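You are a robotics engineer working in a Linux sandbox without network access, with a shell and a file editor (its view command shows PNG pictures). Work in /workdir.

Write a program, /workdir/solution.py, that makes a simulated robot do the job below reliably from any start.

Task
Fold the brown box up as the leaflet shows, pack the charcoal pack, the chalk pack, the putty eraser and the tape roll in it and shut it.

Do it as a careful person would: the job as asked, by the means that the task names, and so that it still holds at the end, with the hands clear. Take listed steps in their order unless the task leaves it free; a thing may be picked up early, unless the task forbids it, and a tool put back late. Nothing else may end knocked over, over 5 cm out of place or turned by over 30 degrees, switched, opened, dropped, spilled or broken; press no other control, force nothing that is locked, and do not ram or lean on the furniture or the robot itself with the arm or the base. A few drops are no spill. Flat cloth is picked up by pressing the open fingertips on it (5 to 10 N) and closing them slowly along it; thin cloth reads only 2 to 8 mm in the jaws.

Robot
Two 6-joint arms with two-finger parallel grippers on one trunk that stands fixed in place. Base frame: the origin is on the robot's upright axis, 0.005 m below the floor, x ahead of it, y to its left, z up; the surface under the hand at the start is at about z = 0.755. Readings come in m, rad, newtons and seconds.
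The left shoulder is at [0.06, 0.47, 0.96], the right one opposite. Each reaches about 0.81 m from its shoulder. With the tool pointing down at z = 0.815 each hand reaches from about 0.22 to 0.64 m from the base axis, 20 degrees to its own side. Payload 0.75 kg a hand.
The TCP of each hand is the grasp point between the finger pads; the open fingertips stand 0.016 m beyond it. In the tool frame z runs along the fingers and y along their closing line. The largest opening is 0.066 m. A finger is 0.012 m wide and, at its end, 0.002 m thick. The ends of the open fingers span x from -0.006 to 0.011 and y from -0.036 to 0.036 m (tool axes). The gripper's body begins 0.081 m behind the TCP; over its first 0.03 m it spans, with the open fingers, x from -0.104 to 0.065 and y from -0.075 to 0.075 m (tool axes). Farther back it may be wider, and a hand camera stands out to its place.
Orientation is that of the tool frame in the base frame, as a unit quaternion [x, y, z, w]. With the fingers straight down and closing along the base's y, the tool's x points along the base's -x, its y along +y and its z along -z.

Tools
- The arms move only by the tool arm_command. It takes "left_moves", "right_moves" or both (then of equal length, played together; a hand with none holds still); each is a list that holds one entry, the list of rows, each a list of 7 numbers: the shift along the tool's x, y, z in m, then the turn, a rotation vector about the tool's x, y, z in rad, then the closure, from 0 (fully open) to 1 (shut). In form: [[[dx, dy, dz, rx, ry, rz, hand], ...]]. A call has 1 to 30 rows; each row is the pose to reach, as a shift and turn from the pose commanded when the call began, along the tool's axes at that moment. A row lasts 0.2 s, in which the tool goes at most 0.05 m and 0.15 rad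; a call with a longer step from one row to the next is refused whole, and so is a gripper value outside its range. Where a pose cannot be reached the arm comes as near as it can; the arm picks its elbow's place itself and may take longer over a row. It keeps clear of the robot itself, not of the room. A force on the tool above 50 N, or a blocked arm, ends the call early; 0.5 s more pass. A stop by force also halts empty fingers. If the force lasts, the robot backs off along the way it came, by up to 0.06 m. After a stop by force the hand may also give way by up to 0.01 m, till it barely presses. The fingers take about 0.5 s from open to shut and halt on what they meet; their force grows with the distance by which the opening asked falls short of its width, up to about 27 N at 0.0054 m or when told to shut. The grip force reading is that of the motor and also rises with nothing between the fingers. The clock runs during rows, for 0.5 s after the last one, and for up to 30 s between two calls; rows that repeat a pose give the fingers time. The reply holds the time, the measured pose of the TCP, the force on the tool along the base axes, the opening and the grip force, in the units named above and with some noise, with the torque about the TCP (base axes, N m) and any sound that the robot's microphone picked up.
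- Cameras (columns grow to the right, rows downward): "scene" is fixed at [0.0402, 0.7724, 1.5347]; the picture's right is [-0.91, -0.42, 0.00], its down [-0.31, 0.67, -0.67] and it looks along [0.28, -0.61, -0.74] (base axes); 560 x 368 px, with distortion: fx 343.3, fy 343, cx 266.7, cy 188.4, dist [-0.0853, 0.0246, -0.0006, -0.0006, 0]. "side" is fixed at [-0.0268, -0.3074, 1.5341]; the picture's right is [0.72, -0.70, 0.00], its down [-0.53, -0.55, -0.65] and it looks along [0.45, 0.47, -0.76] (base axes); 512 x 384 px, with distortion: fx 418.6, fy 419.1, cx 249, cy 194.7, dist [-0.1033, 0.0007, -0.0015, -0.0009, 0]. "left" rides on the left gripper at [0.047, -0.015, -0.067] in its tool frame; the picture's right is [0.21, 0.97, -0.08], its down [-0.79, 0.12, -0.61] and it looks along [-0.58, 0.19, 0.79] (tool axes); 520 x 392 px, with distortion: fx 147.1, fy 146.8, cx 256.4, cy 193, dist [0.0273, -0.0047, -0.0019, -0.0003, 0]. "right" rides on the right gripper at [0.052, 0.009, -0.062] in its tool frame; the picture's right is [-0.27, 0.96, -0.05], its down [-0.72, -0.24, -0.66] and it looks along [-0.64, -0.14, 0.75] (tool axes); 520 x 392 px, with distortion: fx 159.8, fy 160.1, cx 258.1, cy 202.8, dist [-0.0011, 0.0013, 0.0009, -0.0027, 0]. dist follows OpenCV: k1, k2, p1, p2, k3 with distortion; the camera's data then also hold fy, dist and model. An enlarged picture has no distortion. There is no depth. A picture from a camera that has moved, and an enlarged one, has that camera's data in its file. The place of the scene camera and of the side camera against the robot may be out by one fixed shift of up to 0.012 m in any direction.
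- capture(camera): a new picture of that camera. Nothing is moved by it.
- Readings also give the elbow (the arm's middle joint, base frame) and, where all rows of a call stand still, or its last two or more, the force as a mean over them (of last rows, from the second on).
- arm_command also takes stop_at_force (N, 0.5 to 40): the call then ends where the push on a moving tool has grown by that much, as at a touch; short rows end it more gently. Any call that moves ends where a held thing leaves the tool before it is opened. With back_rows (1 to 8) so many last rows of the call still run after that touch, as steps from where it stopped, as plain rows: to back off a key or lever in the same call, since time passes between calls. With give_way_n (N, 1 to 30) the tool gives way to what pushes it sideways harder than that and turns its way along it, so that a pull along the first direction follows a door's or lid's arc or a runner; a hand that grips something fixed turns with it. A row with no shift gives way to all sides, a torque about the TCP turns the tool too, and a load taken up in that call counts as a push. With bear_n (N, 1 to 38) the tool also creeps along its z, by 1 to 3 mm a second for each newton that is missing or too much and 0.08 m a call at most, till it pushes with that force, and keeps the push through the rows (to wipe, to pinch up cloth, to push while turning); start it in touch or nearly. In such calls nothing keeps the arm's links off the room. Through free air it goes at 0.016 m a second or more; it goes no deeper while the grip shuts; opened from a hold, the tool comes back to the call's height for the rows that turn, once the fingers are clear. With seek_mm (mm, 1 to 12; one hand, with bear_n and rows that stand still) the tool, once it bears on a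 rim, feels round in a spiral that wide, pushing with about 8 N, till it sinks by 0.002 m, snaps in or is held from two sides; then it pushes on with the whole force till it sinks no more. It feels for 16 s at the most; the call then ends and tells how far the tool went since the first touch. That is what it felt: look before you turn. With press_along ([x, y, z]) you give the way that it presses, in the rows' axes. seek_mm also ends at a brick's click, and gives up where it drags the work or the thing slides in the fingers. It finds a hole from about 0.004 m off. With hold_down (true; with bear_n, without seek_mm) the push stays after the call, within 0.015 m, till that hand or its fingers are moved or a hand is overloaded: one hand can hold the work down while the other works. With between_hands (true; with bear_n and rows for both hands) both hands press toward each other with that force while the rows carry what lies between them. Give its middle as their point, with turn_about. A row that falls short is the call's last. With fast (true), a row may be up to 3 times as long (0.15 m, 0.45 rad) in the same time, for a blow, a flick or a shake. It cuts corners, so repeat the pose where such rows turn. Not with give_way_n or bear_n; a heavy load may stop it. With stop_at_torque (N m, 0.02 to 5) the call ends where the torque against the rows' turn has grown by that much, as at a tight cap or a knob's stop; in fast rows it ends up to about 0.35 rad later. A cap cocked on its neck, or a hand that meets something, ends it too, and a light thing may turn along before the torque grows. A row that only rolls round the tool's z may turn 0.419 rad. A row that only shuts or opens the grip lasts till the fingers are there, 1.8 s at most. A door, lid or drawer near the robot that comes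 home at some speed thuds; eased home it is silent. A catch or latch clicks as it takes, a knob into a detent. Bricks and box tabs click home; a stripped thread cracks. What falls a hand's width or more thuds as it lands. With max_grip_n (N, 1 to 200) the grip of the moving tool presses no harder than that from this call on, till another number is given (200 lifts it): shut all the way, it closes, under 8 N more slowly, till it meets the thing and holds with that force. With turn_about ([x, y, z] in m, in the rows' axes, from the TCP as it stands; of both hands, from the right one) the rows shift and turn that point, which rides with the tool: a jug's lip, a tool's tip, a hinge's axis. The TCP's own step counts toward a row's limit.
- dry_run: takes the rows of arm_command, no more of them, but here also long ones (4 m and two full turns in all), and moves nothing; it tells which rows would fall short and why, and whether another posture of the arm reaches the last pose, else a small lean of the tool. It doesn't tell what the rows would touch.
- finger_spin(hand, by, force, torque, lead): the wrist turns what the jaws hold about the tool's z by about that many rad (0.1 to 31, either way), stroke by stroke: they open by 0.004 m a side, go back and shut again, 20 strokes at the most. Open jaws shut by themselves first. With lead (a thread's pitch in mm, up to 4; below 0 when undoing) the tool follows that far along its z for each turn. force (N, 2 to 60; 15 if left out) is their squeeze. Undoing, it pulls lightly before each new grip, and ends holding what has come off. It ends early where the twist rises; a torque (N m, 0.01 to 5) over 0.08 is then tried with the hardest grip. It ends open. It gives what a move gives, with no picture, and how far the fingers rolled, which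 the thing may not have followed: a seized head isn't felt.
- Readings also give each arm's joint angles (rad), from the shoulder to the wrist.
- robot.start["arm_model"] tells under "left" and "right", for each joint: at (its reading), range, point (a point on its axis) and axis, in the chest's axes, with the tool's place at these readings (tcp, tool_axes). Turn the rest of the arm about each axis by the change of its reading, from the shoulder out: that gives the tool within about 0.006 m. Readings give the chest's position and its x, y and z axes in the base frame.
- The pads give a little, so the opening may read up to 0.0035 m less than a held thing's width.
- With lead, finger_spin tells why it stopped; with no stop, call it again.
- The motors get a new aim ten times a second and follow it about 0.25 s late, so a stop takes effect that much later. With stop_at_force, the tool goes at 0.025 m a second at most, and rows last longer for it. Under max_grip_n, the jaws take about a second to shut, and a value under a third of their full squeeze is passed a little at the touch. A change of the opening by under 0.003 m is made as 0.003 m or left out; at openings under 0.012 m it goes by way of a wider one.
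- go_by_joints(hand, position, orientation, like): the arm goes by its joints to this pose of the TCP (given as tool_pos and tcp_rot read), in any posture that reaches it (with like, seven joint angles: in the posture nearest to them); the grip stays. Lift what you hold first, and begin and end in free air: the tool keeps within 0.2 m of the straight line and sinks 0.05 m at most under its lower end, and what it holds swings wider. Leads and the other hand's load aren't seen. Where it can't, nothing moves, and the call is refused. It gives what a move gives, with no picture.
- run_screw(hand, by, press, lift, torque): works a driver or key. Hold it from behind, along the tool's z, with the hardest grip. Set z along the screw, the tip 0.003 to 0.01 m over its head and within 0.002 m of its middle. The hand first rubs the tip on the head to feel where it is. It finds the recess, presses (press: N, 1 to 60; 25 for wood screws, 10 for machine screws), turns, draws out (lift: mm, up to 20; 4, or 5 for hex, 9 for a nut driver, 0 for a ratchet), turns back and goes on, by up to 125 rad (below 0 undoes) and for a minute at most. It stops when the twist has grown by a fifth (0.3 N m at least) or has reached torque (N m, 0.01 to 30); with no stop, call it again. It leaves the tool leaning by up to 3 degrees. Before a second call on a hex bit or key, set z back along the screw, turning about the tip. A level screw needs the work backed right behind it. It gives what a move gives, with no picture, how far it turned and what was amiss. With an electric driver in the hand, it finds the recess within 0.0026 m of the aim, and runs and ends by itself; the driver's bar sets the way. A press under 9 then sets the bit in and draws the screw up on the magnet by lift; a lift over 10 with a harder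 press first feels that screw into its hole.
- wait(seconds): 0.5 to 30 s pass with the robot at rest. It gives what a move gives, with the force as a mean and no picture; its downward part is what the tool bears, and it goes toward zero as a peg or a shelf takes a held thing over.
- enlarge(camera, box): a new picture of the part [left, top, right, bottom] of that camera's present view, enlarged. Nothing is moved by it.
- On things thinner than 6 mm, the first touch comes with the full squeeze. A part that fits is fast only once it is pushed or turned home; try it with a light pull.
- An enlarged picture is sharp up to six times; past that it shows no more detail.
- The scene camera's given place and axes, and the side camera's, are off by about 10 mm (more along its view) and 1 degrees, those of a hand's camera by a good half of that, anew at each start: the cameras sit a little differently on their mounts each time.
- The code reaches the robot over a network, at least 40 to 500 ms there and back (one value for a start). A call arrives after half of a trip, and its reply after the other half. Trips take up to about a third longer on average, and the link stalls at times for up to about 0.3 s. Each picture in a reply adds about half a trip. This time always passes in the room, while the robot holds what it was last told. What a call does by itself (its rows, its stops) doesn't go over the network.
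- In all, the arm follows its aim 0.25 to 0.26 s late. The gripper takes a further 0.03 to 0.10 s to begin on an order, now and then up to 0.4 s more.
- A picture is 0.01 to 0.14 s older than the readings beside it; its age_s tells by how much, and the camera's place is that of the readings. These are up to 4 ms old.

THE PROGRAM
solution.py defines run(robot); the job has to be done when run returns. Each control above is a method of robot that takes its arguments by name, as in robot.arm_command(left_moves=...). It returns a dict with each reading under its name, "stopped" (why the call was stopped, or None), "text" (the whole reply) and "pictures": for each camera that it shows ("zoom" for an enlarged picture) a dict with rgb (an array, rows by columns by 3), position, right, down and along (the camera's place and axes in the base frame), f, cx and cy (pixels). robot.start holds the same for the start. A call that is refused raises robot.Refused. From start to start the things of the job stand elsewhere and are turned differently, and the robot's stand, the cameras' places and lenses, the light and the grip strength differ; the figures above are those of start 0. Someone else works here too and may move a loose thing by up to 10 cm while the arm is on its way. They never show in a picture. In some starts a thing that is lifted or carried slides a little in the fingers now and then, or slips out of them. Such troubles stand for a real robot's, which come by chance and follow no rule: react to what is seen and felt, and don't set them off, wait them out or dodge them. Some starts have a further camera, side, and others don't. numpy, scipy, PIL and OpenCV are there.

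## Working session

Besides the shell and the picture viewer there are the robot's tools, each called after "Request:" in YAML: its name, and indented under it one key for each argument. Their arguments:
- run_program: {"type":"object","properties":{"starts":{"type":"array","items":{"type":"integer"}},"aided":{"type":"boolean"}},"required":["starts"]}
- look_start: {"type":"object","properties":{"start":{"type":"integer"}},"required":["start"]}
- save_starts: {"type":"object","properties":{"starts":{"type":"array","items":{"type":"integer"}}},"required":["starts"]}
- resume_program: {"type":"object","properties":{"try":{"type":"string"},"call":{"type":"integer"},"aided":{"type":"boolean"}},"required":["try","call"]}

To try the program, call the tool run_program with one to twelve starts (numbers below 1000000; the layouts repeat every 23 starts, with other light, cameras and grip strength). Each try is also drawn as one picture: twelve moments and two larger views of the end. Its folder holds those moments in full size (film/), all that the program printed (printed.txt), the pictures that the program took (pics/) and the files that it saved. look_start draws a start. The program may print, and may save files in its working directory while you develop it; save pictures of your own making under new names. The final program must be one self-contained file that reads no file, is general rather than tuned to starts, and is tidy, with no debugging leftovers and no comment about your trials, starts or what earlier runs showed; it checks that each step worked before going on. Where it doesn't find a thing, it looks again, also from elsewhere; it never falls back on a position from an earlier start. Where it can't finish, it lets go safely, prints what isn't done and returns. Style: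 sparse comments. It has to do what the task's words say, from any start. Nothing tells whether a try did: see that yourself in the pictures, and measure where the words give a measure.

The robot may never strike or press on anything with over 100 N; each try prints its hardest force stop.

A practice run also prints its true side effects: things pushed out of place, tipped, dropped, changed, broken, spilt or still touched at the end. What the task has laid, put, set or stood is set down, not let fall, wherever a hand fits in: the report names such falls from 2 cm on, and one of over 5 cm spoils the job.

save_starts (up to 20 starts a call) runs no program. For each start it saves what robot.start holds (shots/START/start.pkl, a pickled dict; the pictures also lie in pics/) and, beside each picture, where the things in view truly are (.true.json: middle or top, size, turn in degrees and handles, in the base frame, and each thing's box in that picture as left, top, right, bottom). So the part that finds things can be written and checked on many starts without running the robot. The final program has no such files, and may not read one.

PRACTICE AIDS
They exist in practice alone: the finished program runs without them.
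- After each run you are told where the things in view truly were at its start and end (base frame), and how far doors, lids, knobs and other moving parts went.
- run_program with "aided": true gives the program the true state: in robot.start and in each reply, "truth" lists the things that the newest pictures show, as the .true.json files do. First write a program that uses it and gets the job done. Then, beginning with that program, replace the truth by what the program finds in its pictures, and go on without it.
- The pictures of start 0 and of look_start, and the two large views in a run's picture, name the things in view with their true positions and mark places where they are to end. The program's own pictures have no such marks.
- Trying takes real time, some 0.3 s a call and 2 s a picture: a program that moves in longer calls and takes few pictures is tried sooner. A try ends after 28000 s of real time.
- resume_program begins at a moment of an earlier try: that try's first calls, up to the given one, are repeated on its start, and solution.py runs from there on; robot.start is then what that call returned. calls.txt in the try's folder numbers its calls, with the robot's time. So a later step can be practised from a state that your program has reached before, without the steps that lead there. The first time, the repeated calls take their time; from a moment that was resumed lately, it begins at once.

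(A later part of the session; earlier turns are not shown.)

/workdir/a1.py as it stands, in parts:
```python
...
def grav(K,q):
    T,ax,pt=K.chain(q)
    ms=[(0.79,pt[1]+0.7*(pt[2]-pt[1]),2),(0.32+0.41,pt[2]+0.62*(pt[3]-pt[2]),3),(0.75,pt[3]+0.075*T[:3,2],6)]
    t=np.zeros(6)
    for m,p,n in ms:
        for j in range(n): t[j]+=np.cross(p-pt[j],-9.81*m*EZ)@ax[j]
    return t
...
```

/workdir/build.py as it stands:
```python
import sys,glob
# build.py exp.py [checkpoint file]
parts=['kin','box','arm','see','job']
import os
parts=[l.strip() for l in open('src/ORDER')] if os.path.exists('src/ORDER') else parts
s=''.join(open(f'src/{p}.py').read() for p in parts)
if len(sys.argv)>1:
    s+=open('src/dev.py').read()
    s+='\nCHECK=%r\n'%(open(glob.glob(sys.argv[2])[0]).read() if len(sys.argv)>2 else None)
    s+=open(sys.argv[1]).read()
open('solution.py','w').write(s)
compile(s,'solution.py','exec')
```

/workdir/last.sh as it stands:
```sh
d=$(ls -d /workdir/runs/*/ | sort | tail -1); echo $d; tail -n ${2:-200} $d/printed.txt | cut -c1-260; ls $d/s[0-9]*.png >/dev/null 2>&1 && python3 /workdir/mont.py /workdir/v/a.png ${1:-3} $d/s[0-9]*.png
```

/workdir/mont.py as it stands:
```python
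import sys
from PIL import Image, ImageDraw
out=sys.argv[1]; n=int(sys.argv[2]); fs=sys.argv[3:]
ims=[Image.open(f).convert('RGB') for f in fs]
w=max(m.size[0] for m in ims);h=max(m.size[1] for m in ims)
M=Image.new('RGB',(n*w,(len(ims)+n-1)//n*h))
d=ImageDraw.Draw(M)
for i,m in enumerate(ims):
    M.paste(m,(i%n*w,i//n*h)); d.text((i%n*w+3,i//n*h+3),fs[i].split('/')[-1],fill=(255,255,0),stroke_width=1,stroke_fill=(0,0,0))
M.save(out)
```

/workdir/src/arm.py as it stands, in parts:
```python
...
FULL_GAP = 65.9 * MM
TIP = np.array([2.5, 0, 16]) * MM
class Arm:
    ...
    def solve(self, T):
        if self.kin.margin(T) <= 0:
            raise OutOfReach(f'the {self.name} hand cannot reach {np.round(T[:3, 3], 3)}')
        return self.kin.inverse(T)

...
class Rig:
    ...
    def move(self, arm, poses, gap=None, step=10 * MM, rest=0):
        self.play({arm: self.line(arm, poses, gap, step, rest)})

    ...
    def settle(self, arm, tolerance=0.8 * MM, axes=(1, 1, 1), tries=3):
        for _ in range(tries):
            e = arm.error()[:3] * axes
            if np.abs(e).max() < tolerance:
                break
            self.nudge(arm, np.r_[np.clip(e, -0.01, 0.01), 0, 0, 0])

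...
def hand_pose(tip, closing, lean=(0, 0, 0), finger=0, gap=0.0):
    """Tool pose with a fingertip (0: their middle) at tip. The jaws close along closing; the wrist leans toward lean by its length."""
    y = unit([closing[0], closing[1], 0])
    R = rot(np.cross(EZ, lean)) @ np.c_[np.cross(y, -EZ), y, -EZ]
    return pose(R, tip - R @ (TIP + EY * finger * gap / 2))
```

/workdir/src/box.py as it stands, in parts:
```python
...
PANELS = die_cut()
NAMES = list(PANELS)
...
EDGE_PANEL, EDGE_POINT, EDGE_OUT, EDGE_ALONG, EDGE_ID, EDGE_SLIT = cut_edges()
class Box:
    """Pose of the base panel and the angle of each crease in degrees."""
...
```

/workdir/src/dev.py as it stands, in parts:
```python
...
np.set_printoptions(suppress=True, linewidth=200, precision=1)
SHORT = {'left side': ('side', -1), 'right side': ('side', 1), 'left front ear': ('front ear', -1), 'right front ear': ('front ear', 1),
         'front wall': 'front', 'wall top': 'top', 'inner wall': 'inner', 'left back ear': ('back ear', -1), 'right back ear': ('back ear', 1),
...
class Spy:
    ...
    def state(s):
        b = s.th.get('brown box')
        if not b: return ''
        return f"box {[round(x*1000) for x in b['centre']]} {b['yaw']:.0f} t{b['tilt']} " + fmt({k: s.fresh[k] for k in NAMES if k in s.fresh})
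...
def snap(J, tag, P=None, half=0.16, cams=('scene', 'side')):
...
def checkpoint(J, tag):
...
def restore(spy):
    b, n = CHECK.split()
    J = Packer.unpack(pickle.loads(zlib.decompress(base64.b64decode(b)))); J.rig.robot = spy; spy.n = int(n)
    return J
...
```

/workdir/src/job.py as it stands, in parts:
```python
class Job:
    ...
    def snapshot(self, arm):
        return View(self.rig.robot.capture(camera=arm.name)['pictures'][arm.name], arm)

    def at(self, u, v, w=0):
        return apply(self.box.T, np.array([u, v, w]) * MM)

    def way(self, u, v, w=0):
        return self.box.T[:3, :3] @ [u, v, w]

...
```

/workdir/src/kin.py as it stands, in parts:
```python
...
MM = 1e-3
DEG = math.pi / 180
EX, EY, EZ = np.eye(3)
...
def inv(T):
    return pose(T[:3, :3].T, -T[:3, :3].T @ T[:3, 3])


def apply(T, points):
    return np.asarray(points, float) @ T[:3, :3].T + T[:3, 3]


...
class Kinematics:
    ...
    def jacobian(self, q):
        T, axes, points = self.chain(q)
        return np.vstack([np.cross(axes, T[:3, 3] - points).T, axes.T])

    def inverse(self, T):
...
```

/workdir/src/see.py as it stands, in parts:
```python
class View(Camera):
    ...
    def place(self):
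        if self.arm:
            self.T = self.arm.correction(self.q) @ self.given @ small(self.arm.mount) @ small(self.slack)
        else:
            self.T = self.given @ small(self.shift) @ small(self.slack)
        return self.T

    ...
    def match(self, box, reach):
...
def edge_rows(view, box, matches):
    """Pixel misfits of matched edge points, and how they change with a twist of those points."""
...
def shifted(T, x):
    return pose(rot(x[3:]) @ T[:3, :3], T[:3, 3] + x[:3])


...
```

Request:
resume_program:
  try: "005_start2"
  call: 27
  aided: true

```text
start 2: the program ran to its end; ended at 127 s after 44 calls; force stops 0; side effects: kit box is still touched; picture: runs/006_start2/film.png
truly, at the start (base frame, m): brown box middle [0.425, 0.055, 0.745], turned -12.0 degrees; charcoal pack middle [0.48, -0.273, 0.76], turned 85.0 degrees; brown box inside top [0.426, 0.057, 0.746], turned -12.0 degrees; chalk pack middle [0.393, -0.245, 0.76], turned -92.0 degrees; putty eraser middle [0.332, -0.24, 0.759], turned -142.0 degrees; tape roll middle [0.276, -0.197, 0.76], turned 174.0 degrees; brown box left side middle [0.314, 0.078, 0.745], turned to 0.0 degrees (shut 90.0, open 0.0); brown box left front ear middle [0.289, -0.041, 0.745], turned to -0.0 degrees (shut 90.0, open 0.0); brown box front wall middle [0.401, -0.062, 0.745], turned to -0.0 degrees (shut 90.0, open 0.0); brown box wall top middle [0.396, -0.087, 0.745], turned to 0.0 degrees (shut 90.0, open 0.0); brown box inner wall middle [0.391, -0.112, 0.745], turned to 0.0 degrees (shut 90.0, open 0.0); brown box left back ear middle [0.338, 0.194, 0.745], turned to 0.0 degrees (shut 90.0, open 0.0); brown box back wall middle [0.45, 0.172, 0.745], turned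 to -0.0 degrees (shut 90.0, open 0.0); brown box right side middle [0.537, 0.032, 0.745], turned to 0.0 degrees (shut 90.0, open 0.0); red drape middle [0.322, -0.421, 0.762], its own corners [[0.293, -0.4, 0.744], [0.235, -0.459, 0.76], [0.382, -0.494, 0.744], [0.361, -0.339, 0.744]], 28% lying open; brown box right front ear middle [0.512, -0.087, 0.745], turned to -0.0 degrees (shut 90.0, open 0.0)
truly, at the end (base frame, m): brown box middle [0.424, 0.053, 0.745], turned -12.0 degrees; charcoal pack middle [0.48, -0.273, 0.76], turned 85.0 degrees; brown box inside top [0.425, 0.055, 0.746], turned -12.0 degrees; chalk pack middle [0.393, -0.245, 0.76], turned -92.0 degrees; putty eraser middle [0.332, -0.24, 0.759], turned -142.0 degrees; tape roll middle [0.276, -0.197, 0.76], turned 174.0 degrees; brown box left side middle [0.313, 0.076, 0.745], turned to 0.0 degrees (shut 90.0, open 0.0); brown box front wall middle [0.4, -0.064, 0.745], turned to 0.0 degrees (shut 90.0, open 0.0); brown box wall top middle [0.395, -0.089, 0.745], turned to -0.0 degrees (shut 90.0, open 0.0); brown box inner wall middle [0.39, -0.114, 0.745], turned to -0.0 degrees (shut 90.0, open 0.0); brown box left back ear middle [0.337, 0.192, 0.745], turned to 0.0 degrees (shut 90.0, open 0.0); brown box right front ear middle [0.511, -0.089, 0.745], turned to 0.0 degrees (shut 90.0, open 0.0); brown box right side middle [0.536, 0.03, 0.745], turned to 0.0 degrees (shut 90.0, open 0.0); brown box left front ear middle [0.288, -0.043, 0.745], turned to 0.0 degrees (shut 90.0, open 0.0); brown box back wall middle [0.449, 0.17, 0.745], turned to 0.0 degrees (shut 90.0, open 0.0); narrow green board middle [0.378, -0.236, 0.747], turned -105.0 degrees
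truly, parts that move: brown box left side turns from 90 (shut) to 0 (open) degrees: 0 at the start, 0 to 0.1 on the way, 0 at the end; brown box left front ear turns from 90 (shut) to 0 (open) degrees: -0 at the start, -0 to -0 on the way, 0 at the end; brown box front wall turns from 90 (shut) to 0 (open) degrees: -0 at the start, -0 to -0 on the way, 0 at the end; brown box wall top turns from 90 (shut) to 0 (open) degrees: 0 at the start, 0 to 0 on the way, -0 at the end; brown box inner wall turns from 90 (shut) to 0 (open) degrees: 0 at the start, 0 to 0 on the way, -0 at the end; brown box left back ear turns from 90 (shut) to 0 (open) degrees: 0 at the start, 0 to 0 on the way, 0 at the end; brown box back wall turns from 90 (shut) to 0 (open) degrees: -0 at the start, -0 to -0 on the way, 0 at the end; brown box right side turns from 90 (shut) to 0 (open) degrees: 0 at the start, 0 to 0 on the way, 0 at the end
 
#41 w-2 [-141.7   19.5   -0.2] l: e[1,1,-2] fz10 o65.9 r: e[1,2,1] fz10 o65.9 | box [424,54,745] -11 t0 
#42 [-141.8   19.5   -0.2] l: e[0,0,0] fz-1 o65.9 r: e[1,2,1] fz10 o65.9 | box [424,54,745] -11 t0 
CHECKPOINT pre call 42
#45 g60 [-139.3   19.4    0.8] [-1.2  3.5 -1.9] l: e[0,0,0] fz-2 o59.8 r: e[1,2,1] fz11 o65.9 | box [424,54,745] -11 t0 
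#46 g54 [-137.5   18.9    1.5] [-2.4  1.9 -2.6] l: e[1,1,0] fz-3 o54.4 r: e[1,3,0] fz11 o65.9 | box [424,54,745] -11 t0 
#47 g48 [-135.9   18.3    2.4] [ 0.  -5.5  0.7] l: e[2,1,0] fz1 o49.3 r: e[1,3,1] fz10 o65.9 | box [425,53,745] -12 t0 
#50 132,2 [-132.2   19.9    2.8] l: e[0,0,-1] fz5 o48.2 r: e[1,3,1] fz12 o65.9 | box [425,53,745] -12 t0 
#51 132,6 [-130.5   19.3    6.8] l: e[-2,1,-1] fz-10 o48.2 r: e[1,3,1] fz12 o65.9 | box [425,53,745] -12 t0 
#52 130,12 [-129.9   21.    12. ] l: e[0,-1,0] fz-10 o48.2 r: e[1,3,1] fz12 o65.9 | box [425,53,745] -12 t0 
#53 120,18 [-120.2   20.2   18.2] l: e[0,0,0] fz-6 o48.2 r: e[1,3,1] fz12 o65.9 | box [425,53,745] -12 t0 
#54 105,22 [-105.5   20.    21.9] l: e[0,0,0] fz3 o48.2 r: e[1,3,1] fz12 o65.9 | box [425,53,745] -12 t0 
#55 93,22 [-92.9  20.1  22.5] l: e[0,0,0] fz2 o48.2 r: e[1,3,1] fz12 o65.9 | box [425,53,745] -12 t0 
#58 110,15 [-109.8   20.1   14.7] l: e[0,0,0] fz-8 o48.2 r: e[1,3,1] fz12 o65.9 | box [425,53,745] -12 t0 
#59 130,15 [-130.1   19.6   14.1] l: e[0,0,1] fz-7 o48.2 r: e[1,3,1] fz12 o65.9 | box [425,53,745] -12 t0 
#60 93,22 [-93.4  20.4  22. ] l: e[0,0,0] fz3 o48.2 r: e[1,3,1] fz12 o65.9 | box [425,53,745] -12 t0 
#61 78,22 [-78.   20.2  21.5] l: e[0,0,0] fz3 o48.2 r: e[1,3,1] fz11 o65.9 | box [425,53,745] -12 t0 
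#62 110,15 [-110.3   19.5   14.8] l: e[0,1,0] fz-7 o48.2 r: e[1,3,1] fz12 o65.9 | box [425,53,745] -12 t0 
#63 130,15 [-129.6   19.8   14.4] l: e[-1,0,1] fz-7 o48.2 r: e[1,3,1] fz13 o65.9 | box [425,53,745] -12 t0 
#64 93,22 [-93.   20.3  22. ] l: e[0,0,0] fz3 o48.2 r: e[1,3,1] fz12 o65.9 | box [425,53,745] -12 t0 
#65 66,16 [-66.6  20.8  15.5] l: e[0,-1,1] fz4 o48.2 r: e[1,3,1] fz12 o65.9 | box [425,53,745] -12 t0 
#66 110,15 [-110.2   19.7   15.1] l: e[0,0,0] fz-8 o48.2 r: e[1,3,1] fz13 o65.9 | box [424,53,745] -12 t0 
#67 130,15 [-130.1   19.5   15.5] l: e[0,0,-1] fz-7 o48.2 r: e[1,3,1] fz11 o65.9 | box [424,53,745] -12 t0 
#68 130,15 [-130.2   19.5   15.5] l: e[0,0,-1] fz-8 o48.2 r: e[1,3,1] fz12 o65.9 | box [424,53,745] -12 t0 
#69 130,15 [-130.2   19.5   15.5] l: e[0,0,-1] fz-8 o48.2 r: e[1,3,1] fz12 o65.9 | box [424,53,745] -12 t0
```

```bash
cd /workdir; ./last.sh 4
```

```text
/workdir/runs/006_start2/
#29 8 [ 18.3 -68.4   9.6] r: e[2,-2,-2] fz5 o65.9 | box [425,55,745] -12 t0 
#30 6 [ 18.1 -67.9   7. ] r: e[2,-2,-1] fz5 o65.9 | box [425,55,745] -12 t0 
#31 4 [ 18.3 -67.4   6.7] r: e[2,-2,-3] fz7 o65.9 | box [425,55,745] -12 t0 
#32 2 [ 18.7 -66.9   6.5] r: e[1,-3,-4] fz11 o65.9 | box [426,56,745] -12 t0 
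#33 held [ 18.2 -67.7   6.3] [11.4 14.2  5.9] r: e[0,1,0] fz6 o65.9 | box [425,55,745] -12 t0 
#34 held [ 17.2 -69.5   5.8] [10.5 12.3  8. ] r: e[1,2,0] fz8 o65.9 | box [424,54,745] -11 t0 
#36 settled l: e[0,-1,0] fz6 o65.9 r: e[1,2,1] fz10 o65.9 | box [424,54,745] -11 t0 
#37 w4 [-141.3   21.1    3.7] l: e[0,-1,0] fz6 o65.9 r: e[1,2,1] fz10 o65.9 | box [424,54,745] -11 t0 
#38 w2 [-141.2   20.4    1.2] l: e[0,0,1] fz6 o65.9 r: e[1,2,1] fz10 o65.9 | box [424,54,745] -11 t0 
#39 w0 [-141.6   19.5    0.2] l: e[1,1,0] fz6 o65.9 r: e[1,2,1] fz10 o65.9 | box [424,54,745] -11 t0 
#40 w-1 [-141.7   19.4   -0.2] l: e[1,1,-1] fz7 o65.9 r: e[1,2,1] fz10 o65.9 | box [424,54,745] -11 t0 
#41 w-2 [-141.7   19.5   -0.2] l: e[1,1,-2] fz10 o65.9 r: e[1,2,1] fz10 o65.9 | box [424,54,745] -11 t0 
#42 [-141.8   19.5   -0.2] l: e[0,0,0] fz-1 o65.9 r: e[1,2,1] fz10 o65.9 | box [424,54,745] -11 t0 
CHECKPOINT pre call 42
#45 g60 [-139.3   19.4    0.8] [-1.2  3.5 -1.9] l: e[0,0,0] fz-2 o59.8 r: e[1,2,1] fz11 o65.9 | box [424,54,745] -11 t0 
#46 g54 [-137.5   18.9    1.5] [-2.4  1.9 -2.6] l: e[1,1,0] fz-3 o54.4 r: e[1,3,0] fz11 o65.9 | box [424,54,745] -11 t0 
#47 g48 [-135.9   18.3    2.4] [ 0.  -5.5  0.7] l: e[2,1,0] fz1 o49.3 r: e[1,3,1] fz10 o65.9 | box [425,53,745] -12 t0 
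#50 132,2 [-132.2   19.9    2.8] l: e[0,0,-1] fz5 o48.2 r: e[1,3,1] fz12 o65.9 | box [425,53,745] -12 t0 
#51 132,6 [-130.5   19.3    6.8] l: e[-2,1,-1] fz-10 o48.2 r: e[1,3,1] fz12 o65.9 | box [425,53,745] -12 t0 
#52 130,12 [-129.9   21.    12. ] l: e[0,-1,0] fz-10 o48.2 r: e[1,3,1] fz12 o65.9 | box [425,53,745] -12 t0 
#53 120,18 [-120.2   20.2   18.2] l: e[0,0,0] fz-6 o48.2 r: e[1,3,1] fz12 o65.9 | box [425,53,745] -12 t0 
#54 105,22 [-105.5   20.    21.9] l: e[0,0,0] fz3 o48.2 r: e[1,3,1] fz12 o65.9 | box [425,53,745] -12 t0 
#55 93,22 [-92.9  20.1  22.5] l: e[0,0,0] fz2 o48.2 r: e[1,3,1] fz12 o65.9 | box [425,53,745] -12 t0 
#58 110,15 [-109.8   20.1   14.7] l: e[0,0,0] fz-8 o48.2 r: e[1,3,1] fz12 o65.9 | box [425,53,745] -12 t0 
#59 130,15 [-130.1   19.6   14.1] l: e[0,0,1] fz-7 o48.2 r: e[1,3,1] fz12 o65.9 | box [425,53,745] -12 t0 
#60 93,22 [-93.4  20.4  22. ] l: e[0,0,0] fz3 o48.2 r: e[1,3,1] fz12 o65.9 | box [425,53,745] -12 t0 
#61 78,22 [-78.   20.2  21.5] l: e[0,0,0] fz3 o48.2 r: e[1,3,1] fz11 o65.9 | box [425,53,745] -12 t0 
#62 110,15 [-110.3   19.5   14.8] l: e[0,1,0] fz-7 o48.2 r: e[1,3,1] fz12 o65.9 | box [425,53,745] -12 t0 
#63 130,15 [-129.6   19.8   14.4] l: e[-1,0,1] fz-7 o48.2 r: e[1,3,1] fz13 o65.9 | box [425,53,745] -12 t0 
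#64 93,22 [-93.   20.3  22. ] l: e[0,0,0] fz3 o48.2 r: e[1,3,1] fz12 o65.9 | box [425,53,745] -12 t0 
#65 66,16 [-66.6  20.8  15.5] l: e[0,-1,1] fz4 o48.2 r: e[1,3,1] fz12 o65.9 | box [425,53,745] -12 t0 
#66 110,15 [-110.2   19.7   15.1] l: e[0,0,0] fz-8 o48.2 r: e[1,3,1] fz13 o65.9 | box [424,53,745] -12 t0 
#67 130,15 [-130.1   19.5   15.5] l: e[0,0,-1] fz-7 o48.2 r: e[1,3,1] fz11 o65.9 | box [424,53,745] -12 t0 
#68 130,15 [-130.2   19.5   15.5] l: e[0,0,-1] fz-8 o48.2 r: e[1,3,1] fz12 o65.9 | box [424,53,745] -12 t0 
#69 130,15 [-130.2   19.5   15.5] l: e[0,0,-1] fz-8 o48.2 r: e[1,3,1] fz12 o65.9 | box [424,53,745] -12 t0 
```

View /workdir/v/a.png

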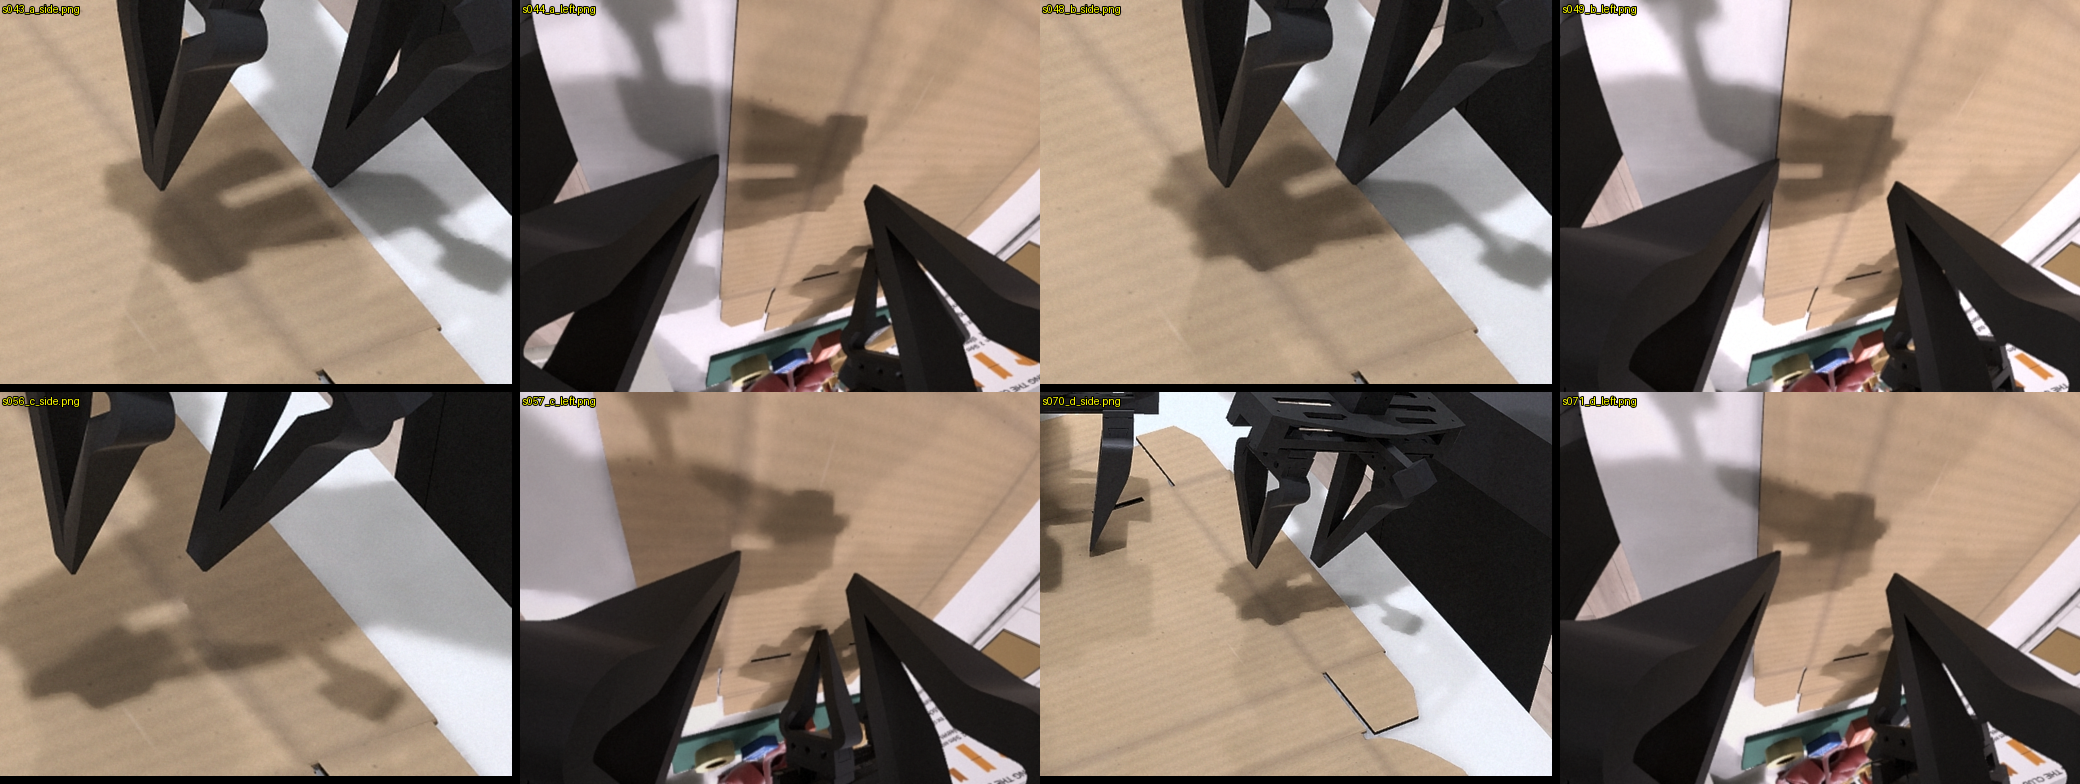

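```bash
cd /workdir; cat >> src/see.py <<'E'


def carried_by(name):
    def above(n):
        return n is not None and (n == name or above(PANELS[n][0]))
    return np.array([above(n) for n in NAMES])


CARRIED = {name: carried_by(name) for name in NAMES}


def refine(views, box, creases=None, drift=(8 * MM, 0.05), reaches=(14, 9, 6, 4, 3)):
    """Fits the box's place on the table and the named creases (name: spread in degrees) to the pictures."""
    creases = creases or {}
    names, start, first = list(creases), box.T, box.angles
    n = 3 + len(names)
    sigma = np.r_[drift[0], drift[0], drift[1], [creases[k] * DEG for k in names],
                  np.concatenate([np.repeat([0.8 * MM, 0.006] if v.arm else [0.3 * MM, 0.0005], 3) for v in views])]
    x = np.zeros(len(sigma))
    for reach in reaches:
        matches = [v.match(box, reach) for v in views]
        for _ in range(3):
            H, b = np.diag(sigma ** -2.0), x / sigma ** 2
            frames = box.frames()
            twists = [np.r_[EX, 0, 0, 0], np.r_[EY, 0, 0, 0], np.r_[np.cross(box.T[:3, 3], EZ), EZ]]
            for k in names:
                F = frames[NAMES.index(k)]
                axis = F[:3, :3] @ PANELS[k][2]
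                twists.append(np.r_[np.cross(apply(F, PANELS[k][1]), axis), axis])
            moved = np.array([CARRIED['base']] * 3 + [CARRIED[k] for k in names] + [CARRIED['base']] * 6).T
            for i, (v, m) in enumerate(zip(views, matches)):
                if len(m[0]) < 8:
                    continue
                own = [-np.r_[a, 0, 0, 0] for a in v.T[:3, :3].T] + [-np.r_[np.cross(v.T[:3, 3], a), a] for a in v.T[:3, :3].T]
                r, G = edge_rows(v, box, m)
                J = G @ np.array(twists + own).T * moved[EDGE_PANEL[m[0]]]
                w = 1 / (1 + (4 * r / reach) ** 2) / max(4, reach ** 2 / 2)
                cols = np.r_[:n, n + 6 * i:n + 6 * i + 6]
                H[np.ix_(cols, cols)] += J.T @ (J * w[:, None])
                b[cols] += J.T @ (w * r)
            x -= np.linalg.solve(H, b)
            box = Box(shifted(start, np.r_[x[:2], 0, 0, 0, x[2]]), first | {k: first[k] + x[3 + j] / DEG for j, k in enumerate(names)})
            for i, v in enumerate(views):
                v.slack = x[n + 6 * i:n + 6 * i + 6].copy()
                v.place()
    return box
E
python3 - <<'E'
s=open('src/dev.py').read()
s=s.replace("SHORT = {","""import builtins
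def print(*a):
    with open('log.txt', 'a') as f: builtins.print(*a, file=f)
def tip(J, a, f=-1): return apply(inv(J.box.T) @ a.tool, TIP + EY * f * a.opening / 2) * 1000
def brief(J, a, tag='', f=-1):
    print(f"#{J.rig.robot.n} {tag} {tip(J,a,f).round(1).tolist()} F{(J.box.T[:3,:3].T@a.force).round().astype(int).tolist()} o{a.opening*1000:.1f} {J.rig.robot.state()}".replace(', ', ','))
SHORT = {""")
open('src/dev.py','w').write(s)
E
cat > last.sh <<'E'
d=$(ls -d /workdir/runs/*/ | sort | tail -1); tail -n ${2:-200} $d/log.txt | cut -c1-300; ls $d/s[0-9]*.png >/dev/null 2>&1 && python3 /workdir/mont.py /workdir/v/a.png ${1:-3} $d/s[0-9]*.png; true
E
cat > src/e2.py <<'E'
def run(robot):
    spy=Spy(robot);J=restore(spy);rig=J.rig;L,R=rig.left,rig.right
    P=lambda u,w,t=20,g=FULL_GAP: hand_pose(J.at(-u,-10,w),J.way(1,0),J.way(-t,15*0)*DEG,-1,g)
    rig.move(L,[P(141,10)])
    for t,push in ((20,5),(40,5),(40,10),(8,8),(20,10)):
        rig.move(L,[P(140,10,t)]);rig.settle(L,axes=(1,1,0))
        J.box=refine([J.snapshot(L)],J.box)
        rig.move(L,[P(139.5,3,t)]);f0=L.force[2]
        for w in (1,0,-1,-2,-3,-4):
            rig.move(L,[P(139.5,w,t)])
            if L.force[2]>f0+2.5: break
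        brief(J,L,f'--- lean {t} touch w{w}')
        w=tip(J,L)[2]-0.5
        for u,h in ((136,w),(137-push,w),(137-push,w+3),(137-push,w+6),(137-push,w+10)):
            rig.move(L,[P(u,h,t)],step=2*MM);brief(J,L,f'{u},{h:.1f}')
        if spy.ang['side',-1]>4:
            snap(J,'b',J.at(-120,-10),0.06,('side',))
        rig.move(L,[P(145,10,t)]);brief(J,L,'back')
E
python3 build.py src/e2.py runs/006*/ck_pre.txt
```

```text
(no output)
```

Request:
resume_program:
  try: "006_start2"
  call: 42
  aided: true

```text
start 2: the program ran to its end; ended at 185 s after 82 calls; force stops 0; side effects: kit box is still touched; picture: runs/007_start2/film.png
truly, at the start (base frame, m): brown box middle [0.425, 0.055, 0.745], turned -12.0 degrees; charcoal pack middle [0.48, -0.273, 0.76], turned 85.0 degrees; brown box inside top [0.426, 0.057, 0.746], turned -12.0 degrees; chalk pack middle [0.393, -0.245, 0.76], turned -92.0 degrees; putty eraser middle [0.332, -0.24, 0.759], turned -142.0 degrees; tape roll middle [0.276, -0.197, 0.76], turned 174.0 degrees; brown box left side middle [0.314, 0.078, 0.745], turned to 0.0 degrees (shut 90.0, open 0.0); brown box left front ear middle [0.289, -0.041, 0.745], turned to -0.0 degrees (shut 90.0, open 0.0); brown box front wall middle [0.401, -0.062, 0.745], turned to -0.0 degrees (shut 90.0, open 0.0); brown box wall top middle [0.396, -0.087, 0.745], turned to 0.0 degrees (shut 90.0, open 0.0); brown box inner wall middle [0.391, -0.112, 0.745], turned to 0.0 degrees (shut 90.0, open 0.0); brown box left back ear middle [0.338, 0.194, 0.745], turned to 0.0 degrees (shut 90.0, open 0.0); brown box back wall middle [0.45, 0.172, 0.745], turned to -0.0 degrees (shut 90.0, open 0.0); brown box right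 side middle [0.537, 0.032, 0.745], turned to 0.0 degrees (shut 90.0, open 0.0); red drape middle [0.322, -0.421, 0.762], its own corners [[0.293, -0.4, 0.744], [0.235, -0.459, 0.76], [0.382, -0.494, 0.744], [0.361, -0.339, 0.744]], 28% lying open; brown box right front ear middle [0.512, -0.087, 0.745], turned to -0.0 degrees (shut 90.0, open 0.0)
truly, at the end (base frame, m): brown box middle [0.425, 0.052, 0.745], turned -12.0 degrees; charcoal pack middle [0.48, -0.273, 0.76], turned 85.0 degrees; brown box inside top [0.425, 0.053, 0.746], turned -12.0 degrees; chalk pack middle [0.393, -0.245, 0.76], turned -92.0 degrees; putty eraser middle [0.332, -0.24, 0.759], turned -142.0 degrees; tape roll middle [0.276, -0.197, 0.76], turned 174.0 degrees; brown box left side middle [0.313, 0.075, 0.745], turned to 0.4 degrees (shut 90.0, open 0.0); brown box front wall middle [0.401, -0.065, 0.745], turned to 0.0 degrees (shut 90.0, open 0.0); brown box wall top middle [0.396, -0.091, 0.745], turned to -0.0 degrees (shut 90.0, open 0.0); brown box inner wall middle [0.391, -0.115, 0.745], turned to -0.0 degrees (shut 90.0, open 0.0); brown box right front ear middle [0.512, -0.091, 0.745], turned to 0.0 degrees (shut 90.0, open 0.0); brown box left front ear middle [0.289, -0.045, 0.745], turned to 0.0 degrees (shut 90.0, open 0.0); brown box right side middle [0.537, 0.029, 0.745], turned to 0.0 degrees (shut 90.0, open 0.0); brown box left back ear middle [0.337, 0.191, 0.745], turned to 0.0 degrees (shut 90.0, open 0.0); brown box back wall middle [0.449, 0.168, 0.745], turned to 0.0 degrees (shut 90.0, open 0.0); narrow green board middle [0.378, -0.236, 0.747], turned -105.0 degrees
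truly, parts that move: brown box left side turns from 90 (shut) to 0 (open) degrees: 0 at the start, 0 to 4.5 on the way, 0.4 at the end; brown box left front ear turns from 90 (shut) to 0 (open) degrees: -0 at the start, -0 to -0 on the way, 0 at the end; brown box front wall turns from 90 (shut) to 0 (open) degrees: -0 at the start, -0 to -0 on the way, 0 at the end; brown box wall top turns from 90 (shut) to 0 (open) degrees: 0 at the start, 0 to 0 on the way, -0 at the end; brown box inner wall turns from 90 (shut) to 0 (open) degrees: 0 at the start, 0 to 0 on the way, -0 at the end; brown box left back ear turns from 90 (shut) to 0 (open) degrees: 0 at the start, 0 to 0 on the way, 0 at the end; brown box back wall turns from 90 (shut) to 0 (open) degrees: -0 at the start, -0 to -0 on the way, 0 at the end; brown box right side turns from 90 (shut) to 0 (open) degrees: 0 at the start, 0 to 0 on the way, 0 at the end
```

```bash
cd /workdir; ./last.sh 3; sed -n '26,29p;42p' runs/006*/calls.txt
```

```text
#51 --- lean 20 touch w-3 [-138.6,-11.0,-0.2] F[-6,9,9] o65.9 box [424,54,745] -11 t0 
#52 136,-0.7 [-136.9,-10.3,0.7] F[-9,8,-2] o65.9 box [424,54,745] -11 t0 
#53 132,-0.7 [-136.4,-10.3,0.4] F[-18,17,10] o65.9 box [424,54,745] -11 t0 
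#54 132,2.3 [-136.6,-10.2,0.4] F[-1,-3,-8] o65.9 box [424,54,745] -11 t0 
#55 132,5.3 [-136.7,-10.2,2.5] F[-3,-2,-13] o65.9 box [424,54,745] -11 t0 s-=3
#56 132,9.3 [-133.1,-10.1,9.7] F[-2,2,-10] o65.9 box [424,54,745] -11 t0 
#57 back [-145.2,-10.4,10.1] F[12,-14,-8] o65.9 box [424,54,745] -11 t0 
#69 --- lean 40 touch w-4 [-139.6,-10.1,0.3] F[-9,10,11] o65.9 box [424,54,745] -11 t0 
#70 136,-0.2 [-137.4,-9.8,1.7] F[-2,-3,-9] o65.9 box [424,54,745] -11 t0 
#71 132,-0.2 [-137.3,-11.6,0.7] F[-12,13,6] o65.9 box [424,54,745] -11 t0 
#72 132,2.8 [-137.3,-11.2,2.4] F[2,-9,-12] o65.9 box [424,54,745] -11 t0 s-=2
#73 132,5.8 [-133.5,-9.1,7.6] F[7,-13,-10] o65.9 box [424,54,745] -11 t0 
#74 132,9.8 [-133.1,-8.7,11.4] F[6,-11,-11] o65.9 box [424,54,745] -11 t0 
  #75 ! left hand out of reach, approached as far as the arm can: row 2 (row 2: the arm would meet the robot's body; short by 0.004 m and 0.0 rad)
#75 back [-141.0,-9.4,12.1] F[9,-11,-11] o65.9 box [424,54,745] -11 t0 
#84 --- lean 40 touch w-3 [-140.2,-11.6,0.3] F[-8,11,10] o65.9 box [424,54,745] -11 t0 
#85 136,-0.2 [-137.8,-12.0,1.5] F[-5,2,-8] o65.9 box [424,54,745] -11 t0 
#86 127,-0.2 [-136.2,-13.5,0.3] F[-21,16,11] o65.9 box [425,52,745] -12 t0 
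#87 127,2.8 [-136.1,-13.7,0.5] F[-4,-7,-10] o65.9 box [425,52,745] -12 t0 
#88 127,5.8 [-136.0,-13.8,2.7] F[0,-10,-13] o65.9 box [425,52,745] -12 t0 s-=3
#89 127,9.8 [-128.2,-8.9,10.9] F[6,-10,-10] o65.9 box [425,52,745] -12 t0 
  #90 ! left hand out of reach, approached as far as the arm can: row 2 (row 2: the arm would meet the robot's body; short by 0.005 m and 0.0 rad)
#90 back [-140.8,-10.7,12.2] F[8,-12,-9] o65.9 box [425,52,745] -12 t0 
#102 --- lean 8 touch w-4 [-139.2,-10.0,-0.6] F[-7,9,8] o65.9 box [425,52,745] -12 t0 
#103 136,-1.1 [-136.4,-11.4,3.3] F[-2,2,1] o65.9 box [425,52,745] -12 t0 
#104 129,-1.1 [-134.9,-10.7,2.0] F[-16,15,9] o65.9 box [425,52,745] -12 t0 
#105 129,1.9 [-132.5,-9.5,3.2] F[-1,1,-9] o65.9 box [425,52,745] -12 t0 
#106 129,4.9 [-131.2,-9.9,6.3] F[-2,2,-9] o65.9 box [425,52,745] -12 t0 
#107 129,8.9 [-129.9,-10.5,10.8] F[-2,1,-10] o65.9 box [425,52,745] -12 t0 
#108 back [-145.9,-10.1,12.6] F[13,-13,-7] o65.9 box [425,52,745] -12 t0 
#117 --- lean 20 touch w-3 [-139.3,-10.3,-0.2] F[2,-6,8] o65.9 box [425,52,745] -12 t0 
#118 136,-0.7 [-136.8,-9.7,1.9] F[-8,9,-2] o65.9 box [425,52,745] -12 t0 
#119 127,-0.7 [-135.9,-9.7,0.3] F[-22,18,10] o65.9 box [425,52,745] -12 t0 
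#120 127,2.3 [-136.1,-9.8,1.1] F[-9,0,-8] o65.9 box [425,52,745] -12 t0 
#121 127,5.3 [-136.1,-9.8,1.1] F[-6,-4,-11] o65.9 box [425,52,745] -12 t0 
#122 127,9.3 [-136.0,-9.7,3.9] F[-6,-1,-13] o65.9 box [425,52,745] -12 t0 s-=4
#124 back [-144.2,-9.7,12.3] F[10,-15,-8] o65.9 box [425,52,745] -12 t0 
26 55.3 s capture
27 58.4 s arm_command
28 62.4 s arm_command
29 64.1 s arm_command
42 83.4 s arm_command
```

```bash
cd /workdir; cat > a6.py <<'E'
import sys,pickle;sys.path.insert(0,'src')
from kin import *
from a1 import grav
np.set_printoptions(suppress=True,linewidth=200,precision=2)
for s in (2,8,18):
  S,log=pickle.load(open(f'runs/004_start{s}/log.pkl','rb'))
  for h in ('left','right'):
    K=Kinematics(S['arm_model'][h],S['chest position']);D=[]
    for e in log:
        if e['h']!=h: continue
        r=e['r'];q=np.delete(r[h+'_joint angles'],2)
        D.append((K.jacobian(q),q-e['q'],grav(K,q),np.r_[r.get(h+'_mean force',r[h+'_ft_force']),r[h+'_moment']]))
    J,E,G,W=map(np.array,zip(*D))
    for sg in (1,-1):
        tau=np.einsum('nij,ni->nj',J,W*[1,1,1,sg,sg,sg]);print(s,h,sg,tau.std(0))
    print(' W sd',W.std(0))
    t3=np.einsum('nij,ni->nj',J[:,:3],W[:,:3]);tm=np.einsum('nij,ni->nj',J[:,3:],W[:,3:])
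    for j in range(6):
        y=t3[:,j] if j<3 else tm[:,j];A=np.c_[E,G[:,1:5]];x=np.linalg.lstsq(A,y,rcond=None)[0]
        if h=='left':print('  ',j,x,y.std().round(2),(A@x-y).std().round(2))
E
python3 a6.py
```

```text
2 left 1 [1.14 1.74 4.3  0.44 2.88 0.07]
2 left -1 [1.23 2.03 4.68 0.4  3.26 0.07]
 W sd [ 9.98 12.44  3.93  0.3   0.22  0.15]
   0 [ 38.88  21.28 -26.3   36.49 -20.49  -8.59  -0.01  -0.11  -0.93  -0.47] 1.18 1.05
   1 [-61.79  51.16 177.92  84.24  11.15  44.7   -0.13  -0.05  -3.47  -0.25] 1.86 1.2
   2 [ -49.21 -104.52  341.73  164.26  111.03   40.54    0.34   -0.48   -6.22    0.39] 4.48 1.86
   3 [ 4.38  0.17 -1.29 21.73  1.04  8.    0.02 -0.03 -0.29 -0.08] 0.11 0.07
   4 [ -2.3    2.87   1.57 -17.64  41.53  -6.35   0.02  -0.08   0.46  -0.02] 0.38 0.22
   5 [ 1.99  0.77 -0.47 12.71 -2.62  6.9   0.01 -0.02 -0.17 -0.01] 0.07 0.04
2 right 1 [0.83 1.57 3.63 0.27 2.58 0.05]
2 right -1 [0.94 1.69 3.78 0.3  2.72 0.05]
 W sd [ 9.66 10.41  3.43  0.23  0.18  0.11]
8 left 1 [1.16 1.81 4.55 0.49 2.92 0.07]
8 left -1 [1.29 2.09 4.92 0.47 3.29 0.07]
 W sd [10.64 12.19  4.02  0.32  0.24  0.16]
   0 [ 29.64  17.12 -36.25 -15.79 -16.12   4.53   0.    -0.13  -0.17  -0.54] 1.22 1.11
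   1 [-72.44  58.2  228.72  -1.68 -27.92   4.08  -0.23   0.09   0.31   0.02] 1.92 0.84
   2 [-40.38 -96.05 457.27  31.44  74.43  30.4    0.18  -0.27   0.64  -1.28] 4.73 1.39
   3 [ 5.    0.33 -0.53 18.52 -2.16  6.88  0.01 -0.02 -0.06  0.04] 0.11 0.07
   4 [-12.97   3.99  -4.8  -13.79  44.35 -10.39  -0.01  -0.04   0.12  -0.04] 0.42 0.2
   5 [ 3.38  0.44 -0.   11.67 -2.22  6.26 -0.    0.   -0.1   0.01] 0.07 0.04
8 right 1 [0.87 1.93 4.35 0.29 2.91 0.05]
8 right -1 [1.   2.22 4.69 0.27 3.24 0.05]
 W sd [10.73 11.9   3.71  0.27  0.21  0.1 ]
18 left 1 [0.98 1.68 4.04 0.37 2.39 0.09]
18 left -1 [1.11 1.98 4.34 0.39 2.72 0.09]
 W sd [ 7.35 11.24  3.86  0.27  0.19  0.13]
   0 [121.64  29.12  -7.34  -5.01  -8.06 -22.76   0.09  -0.33  -1.99  -1.83] 1.04 0.79
   1 [-65.85  65.55 182.5   33.93 -36.28 -39.22  -0.36   0.31  -1.07  -0.35] 1.81 1.07
   2 [-201.21  -73.24  359.21   17.71    0.65  -64.23   -0.08    0.3    -0.63   -0.29] 4.18 1.91
   3 [-0.91 -0.62  0.23 19.29  0.66 13.01 -0.    0.   -0.18 -0.15] 0.12 0.08
   4 [ 9.73  3.15  5.28 -7.25 44.05  1.68 -0.   -0.06  0.23 -0.08] 0.33 0.23
   5 [-0.74  0.59 -0.24 14.35 -0.75 10.77 -0.   -0.   -0.19 -0.11] 0.09 0.05
18 right 1 [0.54 1.59 3.74 0.28 2.51 0.08]
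18 right -1 [0.54 1.77 3.96 0.29 2.71 0.08]
 W sd [ 7.95 11.88  3.43  0.25  0.16  0.11]
```

View /workdir/runs/007_start2/s123_b_side.png

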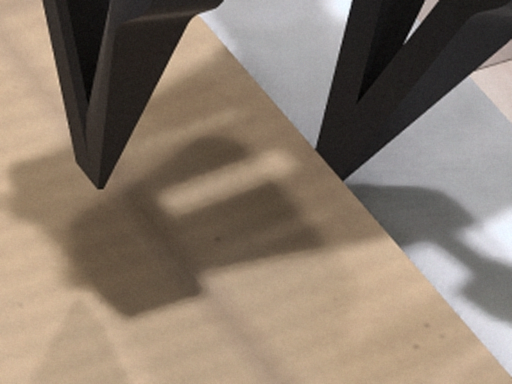

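```bash
cd /workdir; cat > src/e2.py <<'E'
def run(robot):
    spy=Spy(robot);J=restore(spy);rig=J.rig;L,R=rig.left,rig.right
    P=lambda u,w,t=20,g=FULL_GAP: hand_pose(J.at(-u,-10,w),J.way(1,0),J.way(-t,15*0)*DEG,-1,g)
    rig.move(L,[P(141,10)])
    dq=lambda: ((L.aim-L.kin.inverse(L.tool))*1000).round().astype(int).tolist()
    for t,push in ((20,10),(20,14),(25,18)):
        rig.move(L,[P(140,10,t)]);rig.settle(L,axes=(1,1,0))
        J.box=refine([J.snapshot(L)],J.box)
        rig.move(L,[P(139.5,3,t)]);f0=L.force[2]
        for w in (1,0,-1,-2,-3,-4):
            rig.move(L,[P(139.5,w,t)])
            if L.force[2]>f0+2.5: break
        brief(J,L,f'--- lean {t} touch w{w}')
        w=tip(J,L)[2]-0.5
        L.aim=L.solve(P(139.5,w,t))
        r=45-push
        for a in (0,10,15,20,25,30,40,50,60):
            rig.move(L,[P(91.5+r*math.cos(a*DEG),w+r*math.sin(a*DEG),t)],step=2*MM);brief(J,L,f'a{a} {dq()}')
            if a>=25 and spy.ang['side',-1]<3: break
        else: break
        rig.move(L,[P(143,20,t)]);brief(J,L,'back')
    snap(J,'b',J.at(-120,-10),0.08,('side',))
    checkpoint(J,'up')
    for u,w in ((125,8),(105,22),(93,22),(100,22),(110,15),(130,8),(93,22),(78,22),(110,15),(130,8),(93,22),(78,22),(66,16),(93,22),(130,8),(130,8)): rig.move(L,[P(u,w)],step=4*MM);brief(J,L,f'{u},{w} {dq()}')
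    spy.wait(seconds=20);brief(J,L)
    snap(J,'d',J.at(-120,-10),0.16,('side',))
E
python3 build.py src/e2.py runs/006*/ck_pre.txt
```

```text
(no output)
```

Request:
resume_program:
  try: "006_start2"
  call: 42
  aided: true

```text
start 2: the program ran to its end; ended at 186 s after 54 calls; force stops 0; side effects: kit box is still touched; picture: runs/008_start2/film.png
truly, at the start (base frame, m): brown box middle [0.425, 0.055, 0.745], turned -12.0 degrees; charcoal pack middle [0.48, -0.273, 0.76], turned 85.0 degrees; brown box inside top [0.426, 0.057, 0.746], turned -12.0 degrees; chalk pack middle [0.393, -0.245, 0.76], turned -92.0 degrees; putty eraser middle [0.332, -0.24, 0.759], turned -142.0 degrees; tape roll middle [0.276, -0.197, 0.76], turned 174.0 degrees; brown box left side middle [0.314, 0.078, 0.745], turned to 0.0 degrees (shut 90.0, open 0.0); brown box left front ear middle [0.289, -0.041, 0.745], turned to -0.0 degrees (shut 90.0, open 0.0); brown box front wall middle [0.401, -0.062, 0.745], turned to -0.0 degrees (shut 90.0, open 0.0); brown box wall top middle [0.396, -0.087, 0.745], turned to 0.0 degrees (shut 90.0, open 0.0); brown box inner wall middle [0.391, -0.112, 0.745], turned to 0.0 degrees (shut 90.0, open 0.0); brown box left back ear middle [0.338, 0.194, 0.745], turned to 0.0 degrees (shut 90.0, open 0.0); brown box back wall middle [0.45, 0.172, 0.745], turned to -0.0 degrees (shut 90.0, open 0.0); brown box right side middle [0.537, 0.032, 0.745], turned to 0.0 degrees (shut 90.0, open 0.0); red drape middle [0.322, -0.421, 0.762], its own corners [[0.293, -0.4, 0.744], [0.235, -0.459, 0.76], [0.382, -0.494, 0.744], [0.361, -0.339, 0.744]], 28% lying open; brown box right front ear middle [0.512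, -0.087, 0.745], turned to -0.0 degrees (shut 90.0, open 0.0)
truly, at the end (base frame, m): brown box middle [0.44, 0.044, 0.745], turned -15.0 degrees; charcoal pack middle [0.48, -0.273, 0.76], turned 85.0 degrees; brown box inside top [0.441, 0.046, 0.746], turned -15.0 degrees; chalk pack middle [0.393, -0.245, 0.76], turned -92.0 degrees; putty eraser middle [0.332, -0.24, 0.759], turned -142.0 degrees; tape roll middle [0.276, -0.197, 0.76], turned 174.0 degrees; brown box left side middle [0.33, 0.074, 0.747], turned to 6.1 degrees (shut 90.0, open 0.0); brown box front wall middle [0.409, -0.071, 0.745], turned to 0.2 degrees (shut 90.0, open 0.0); brown box wall top middle [0.402, -0.096, 0.745], turned to 0.0 degrees (shut 90.0, open 0.0); brown box inner wall middle [0.395, -0.121, 0.745], turned to -0.0 degrees (shut 90.0, open 0.0); brown box left front ear middle [0.298, -0.043, 0.747], turned to 0.0 degrees (shut 90.0, open 0.0); brown box right front ear middle [0.518, -0.104, 0.745], turned to 0.2 degrees (shut 90.0, open 0.0); brown box right side middle [0.55, 0.014, 0.745], turned to 0.0 degrees (shut 90.0, open 0.0); brown box left back ear middle [0.362, 0.189, 0.747], turned to 0.0 degrees (shut 90.0, open 0.0); brown box back wall middle [0.472, 0.159, 0.745], turned to -0.0 degrees (shut 90.0, open 0.0); narrow green board middle [0.378, -0.236, 0.747], turned -105.0 degrees
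truly, parts that move: brown box left side turns from 90 (shut) to 0 (open) degrees: 0 at the start, 0 to 19.1 on the way, 6.1 at the end; brown box left front ear turns from 90 (shut) to 0 (open) degrees: -0 at the start, -0 to -0 on the way, 0 at the end; brown box front wall turns from 90 (shut) to 0 (open) degrees: -0 at the start, -0 to 0.2 on the way, 0.2 at the end; brown box wall top turns from 90 (shut) to 0 (open) degrees: 0 at the start, 0 to 0 on the way, 0 at the end; brown box inner wall turns from 90 (shut) to 0 (open) degrees: 0 at the start, 0 to 0 on the way, -0 at the end; brown box left back ear turns from 90 (shut) to 0 (open) degrees: 0 at the start, 0 to 0 on the way, 0 at the end; brown box back wall turns from 90 (shut) to 0 (open) degrees: -0 at the start, -0.2 to -0 on the way, -0 at the end; brown box right side turns from 90 (shut) to 0 (open) degrees: 0 at the start, 0 to 0 on the way, 0 at the end
```

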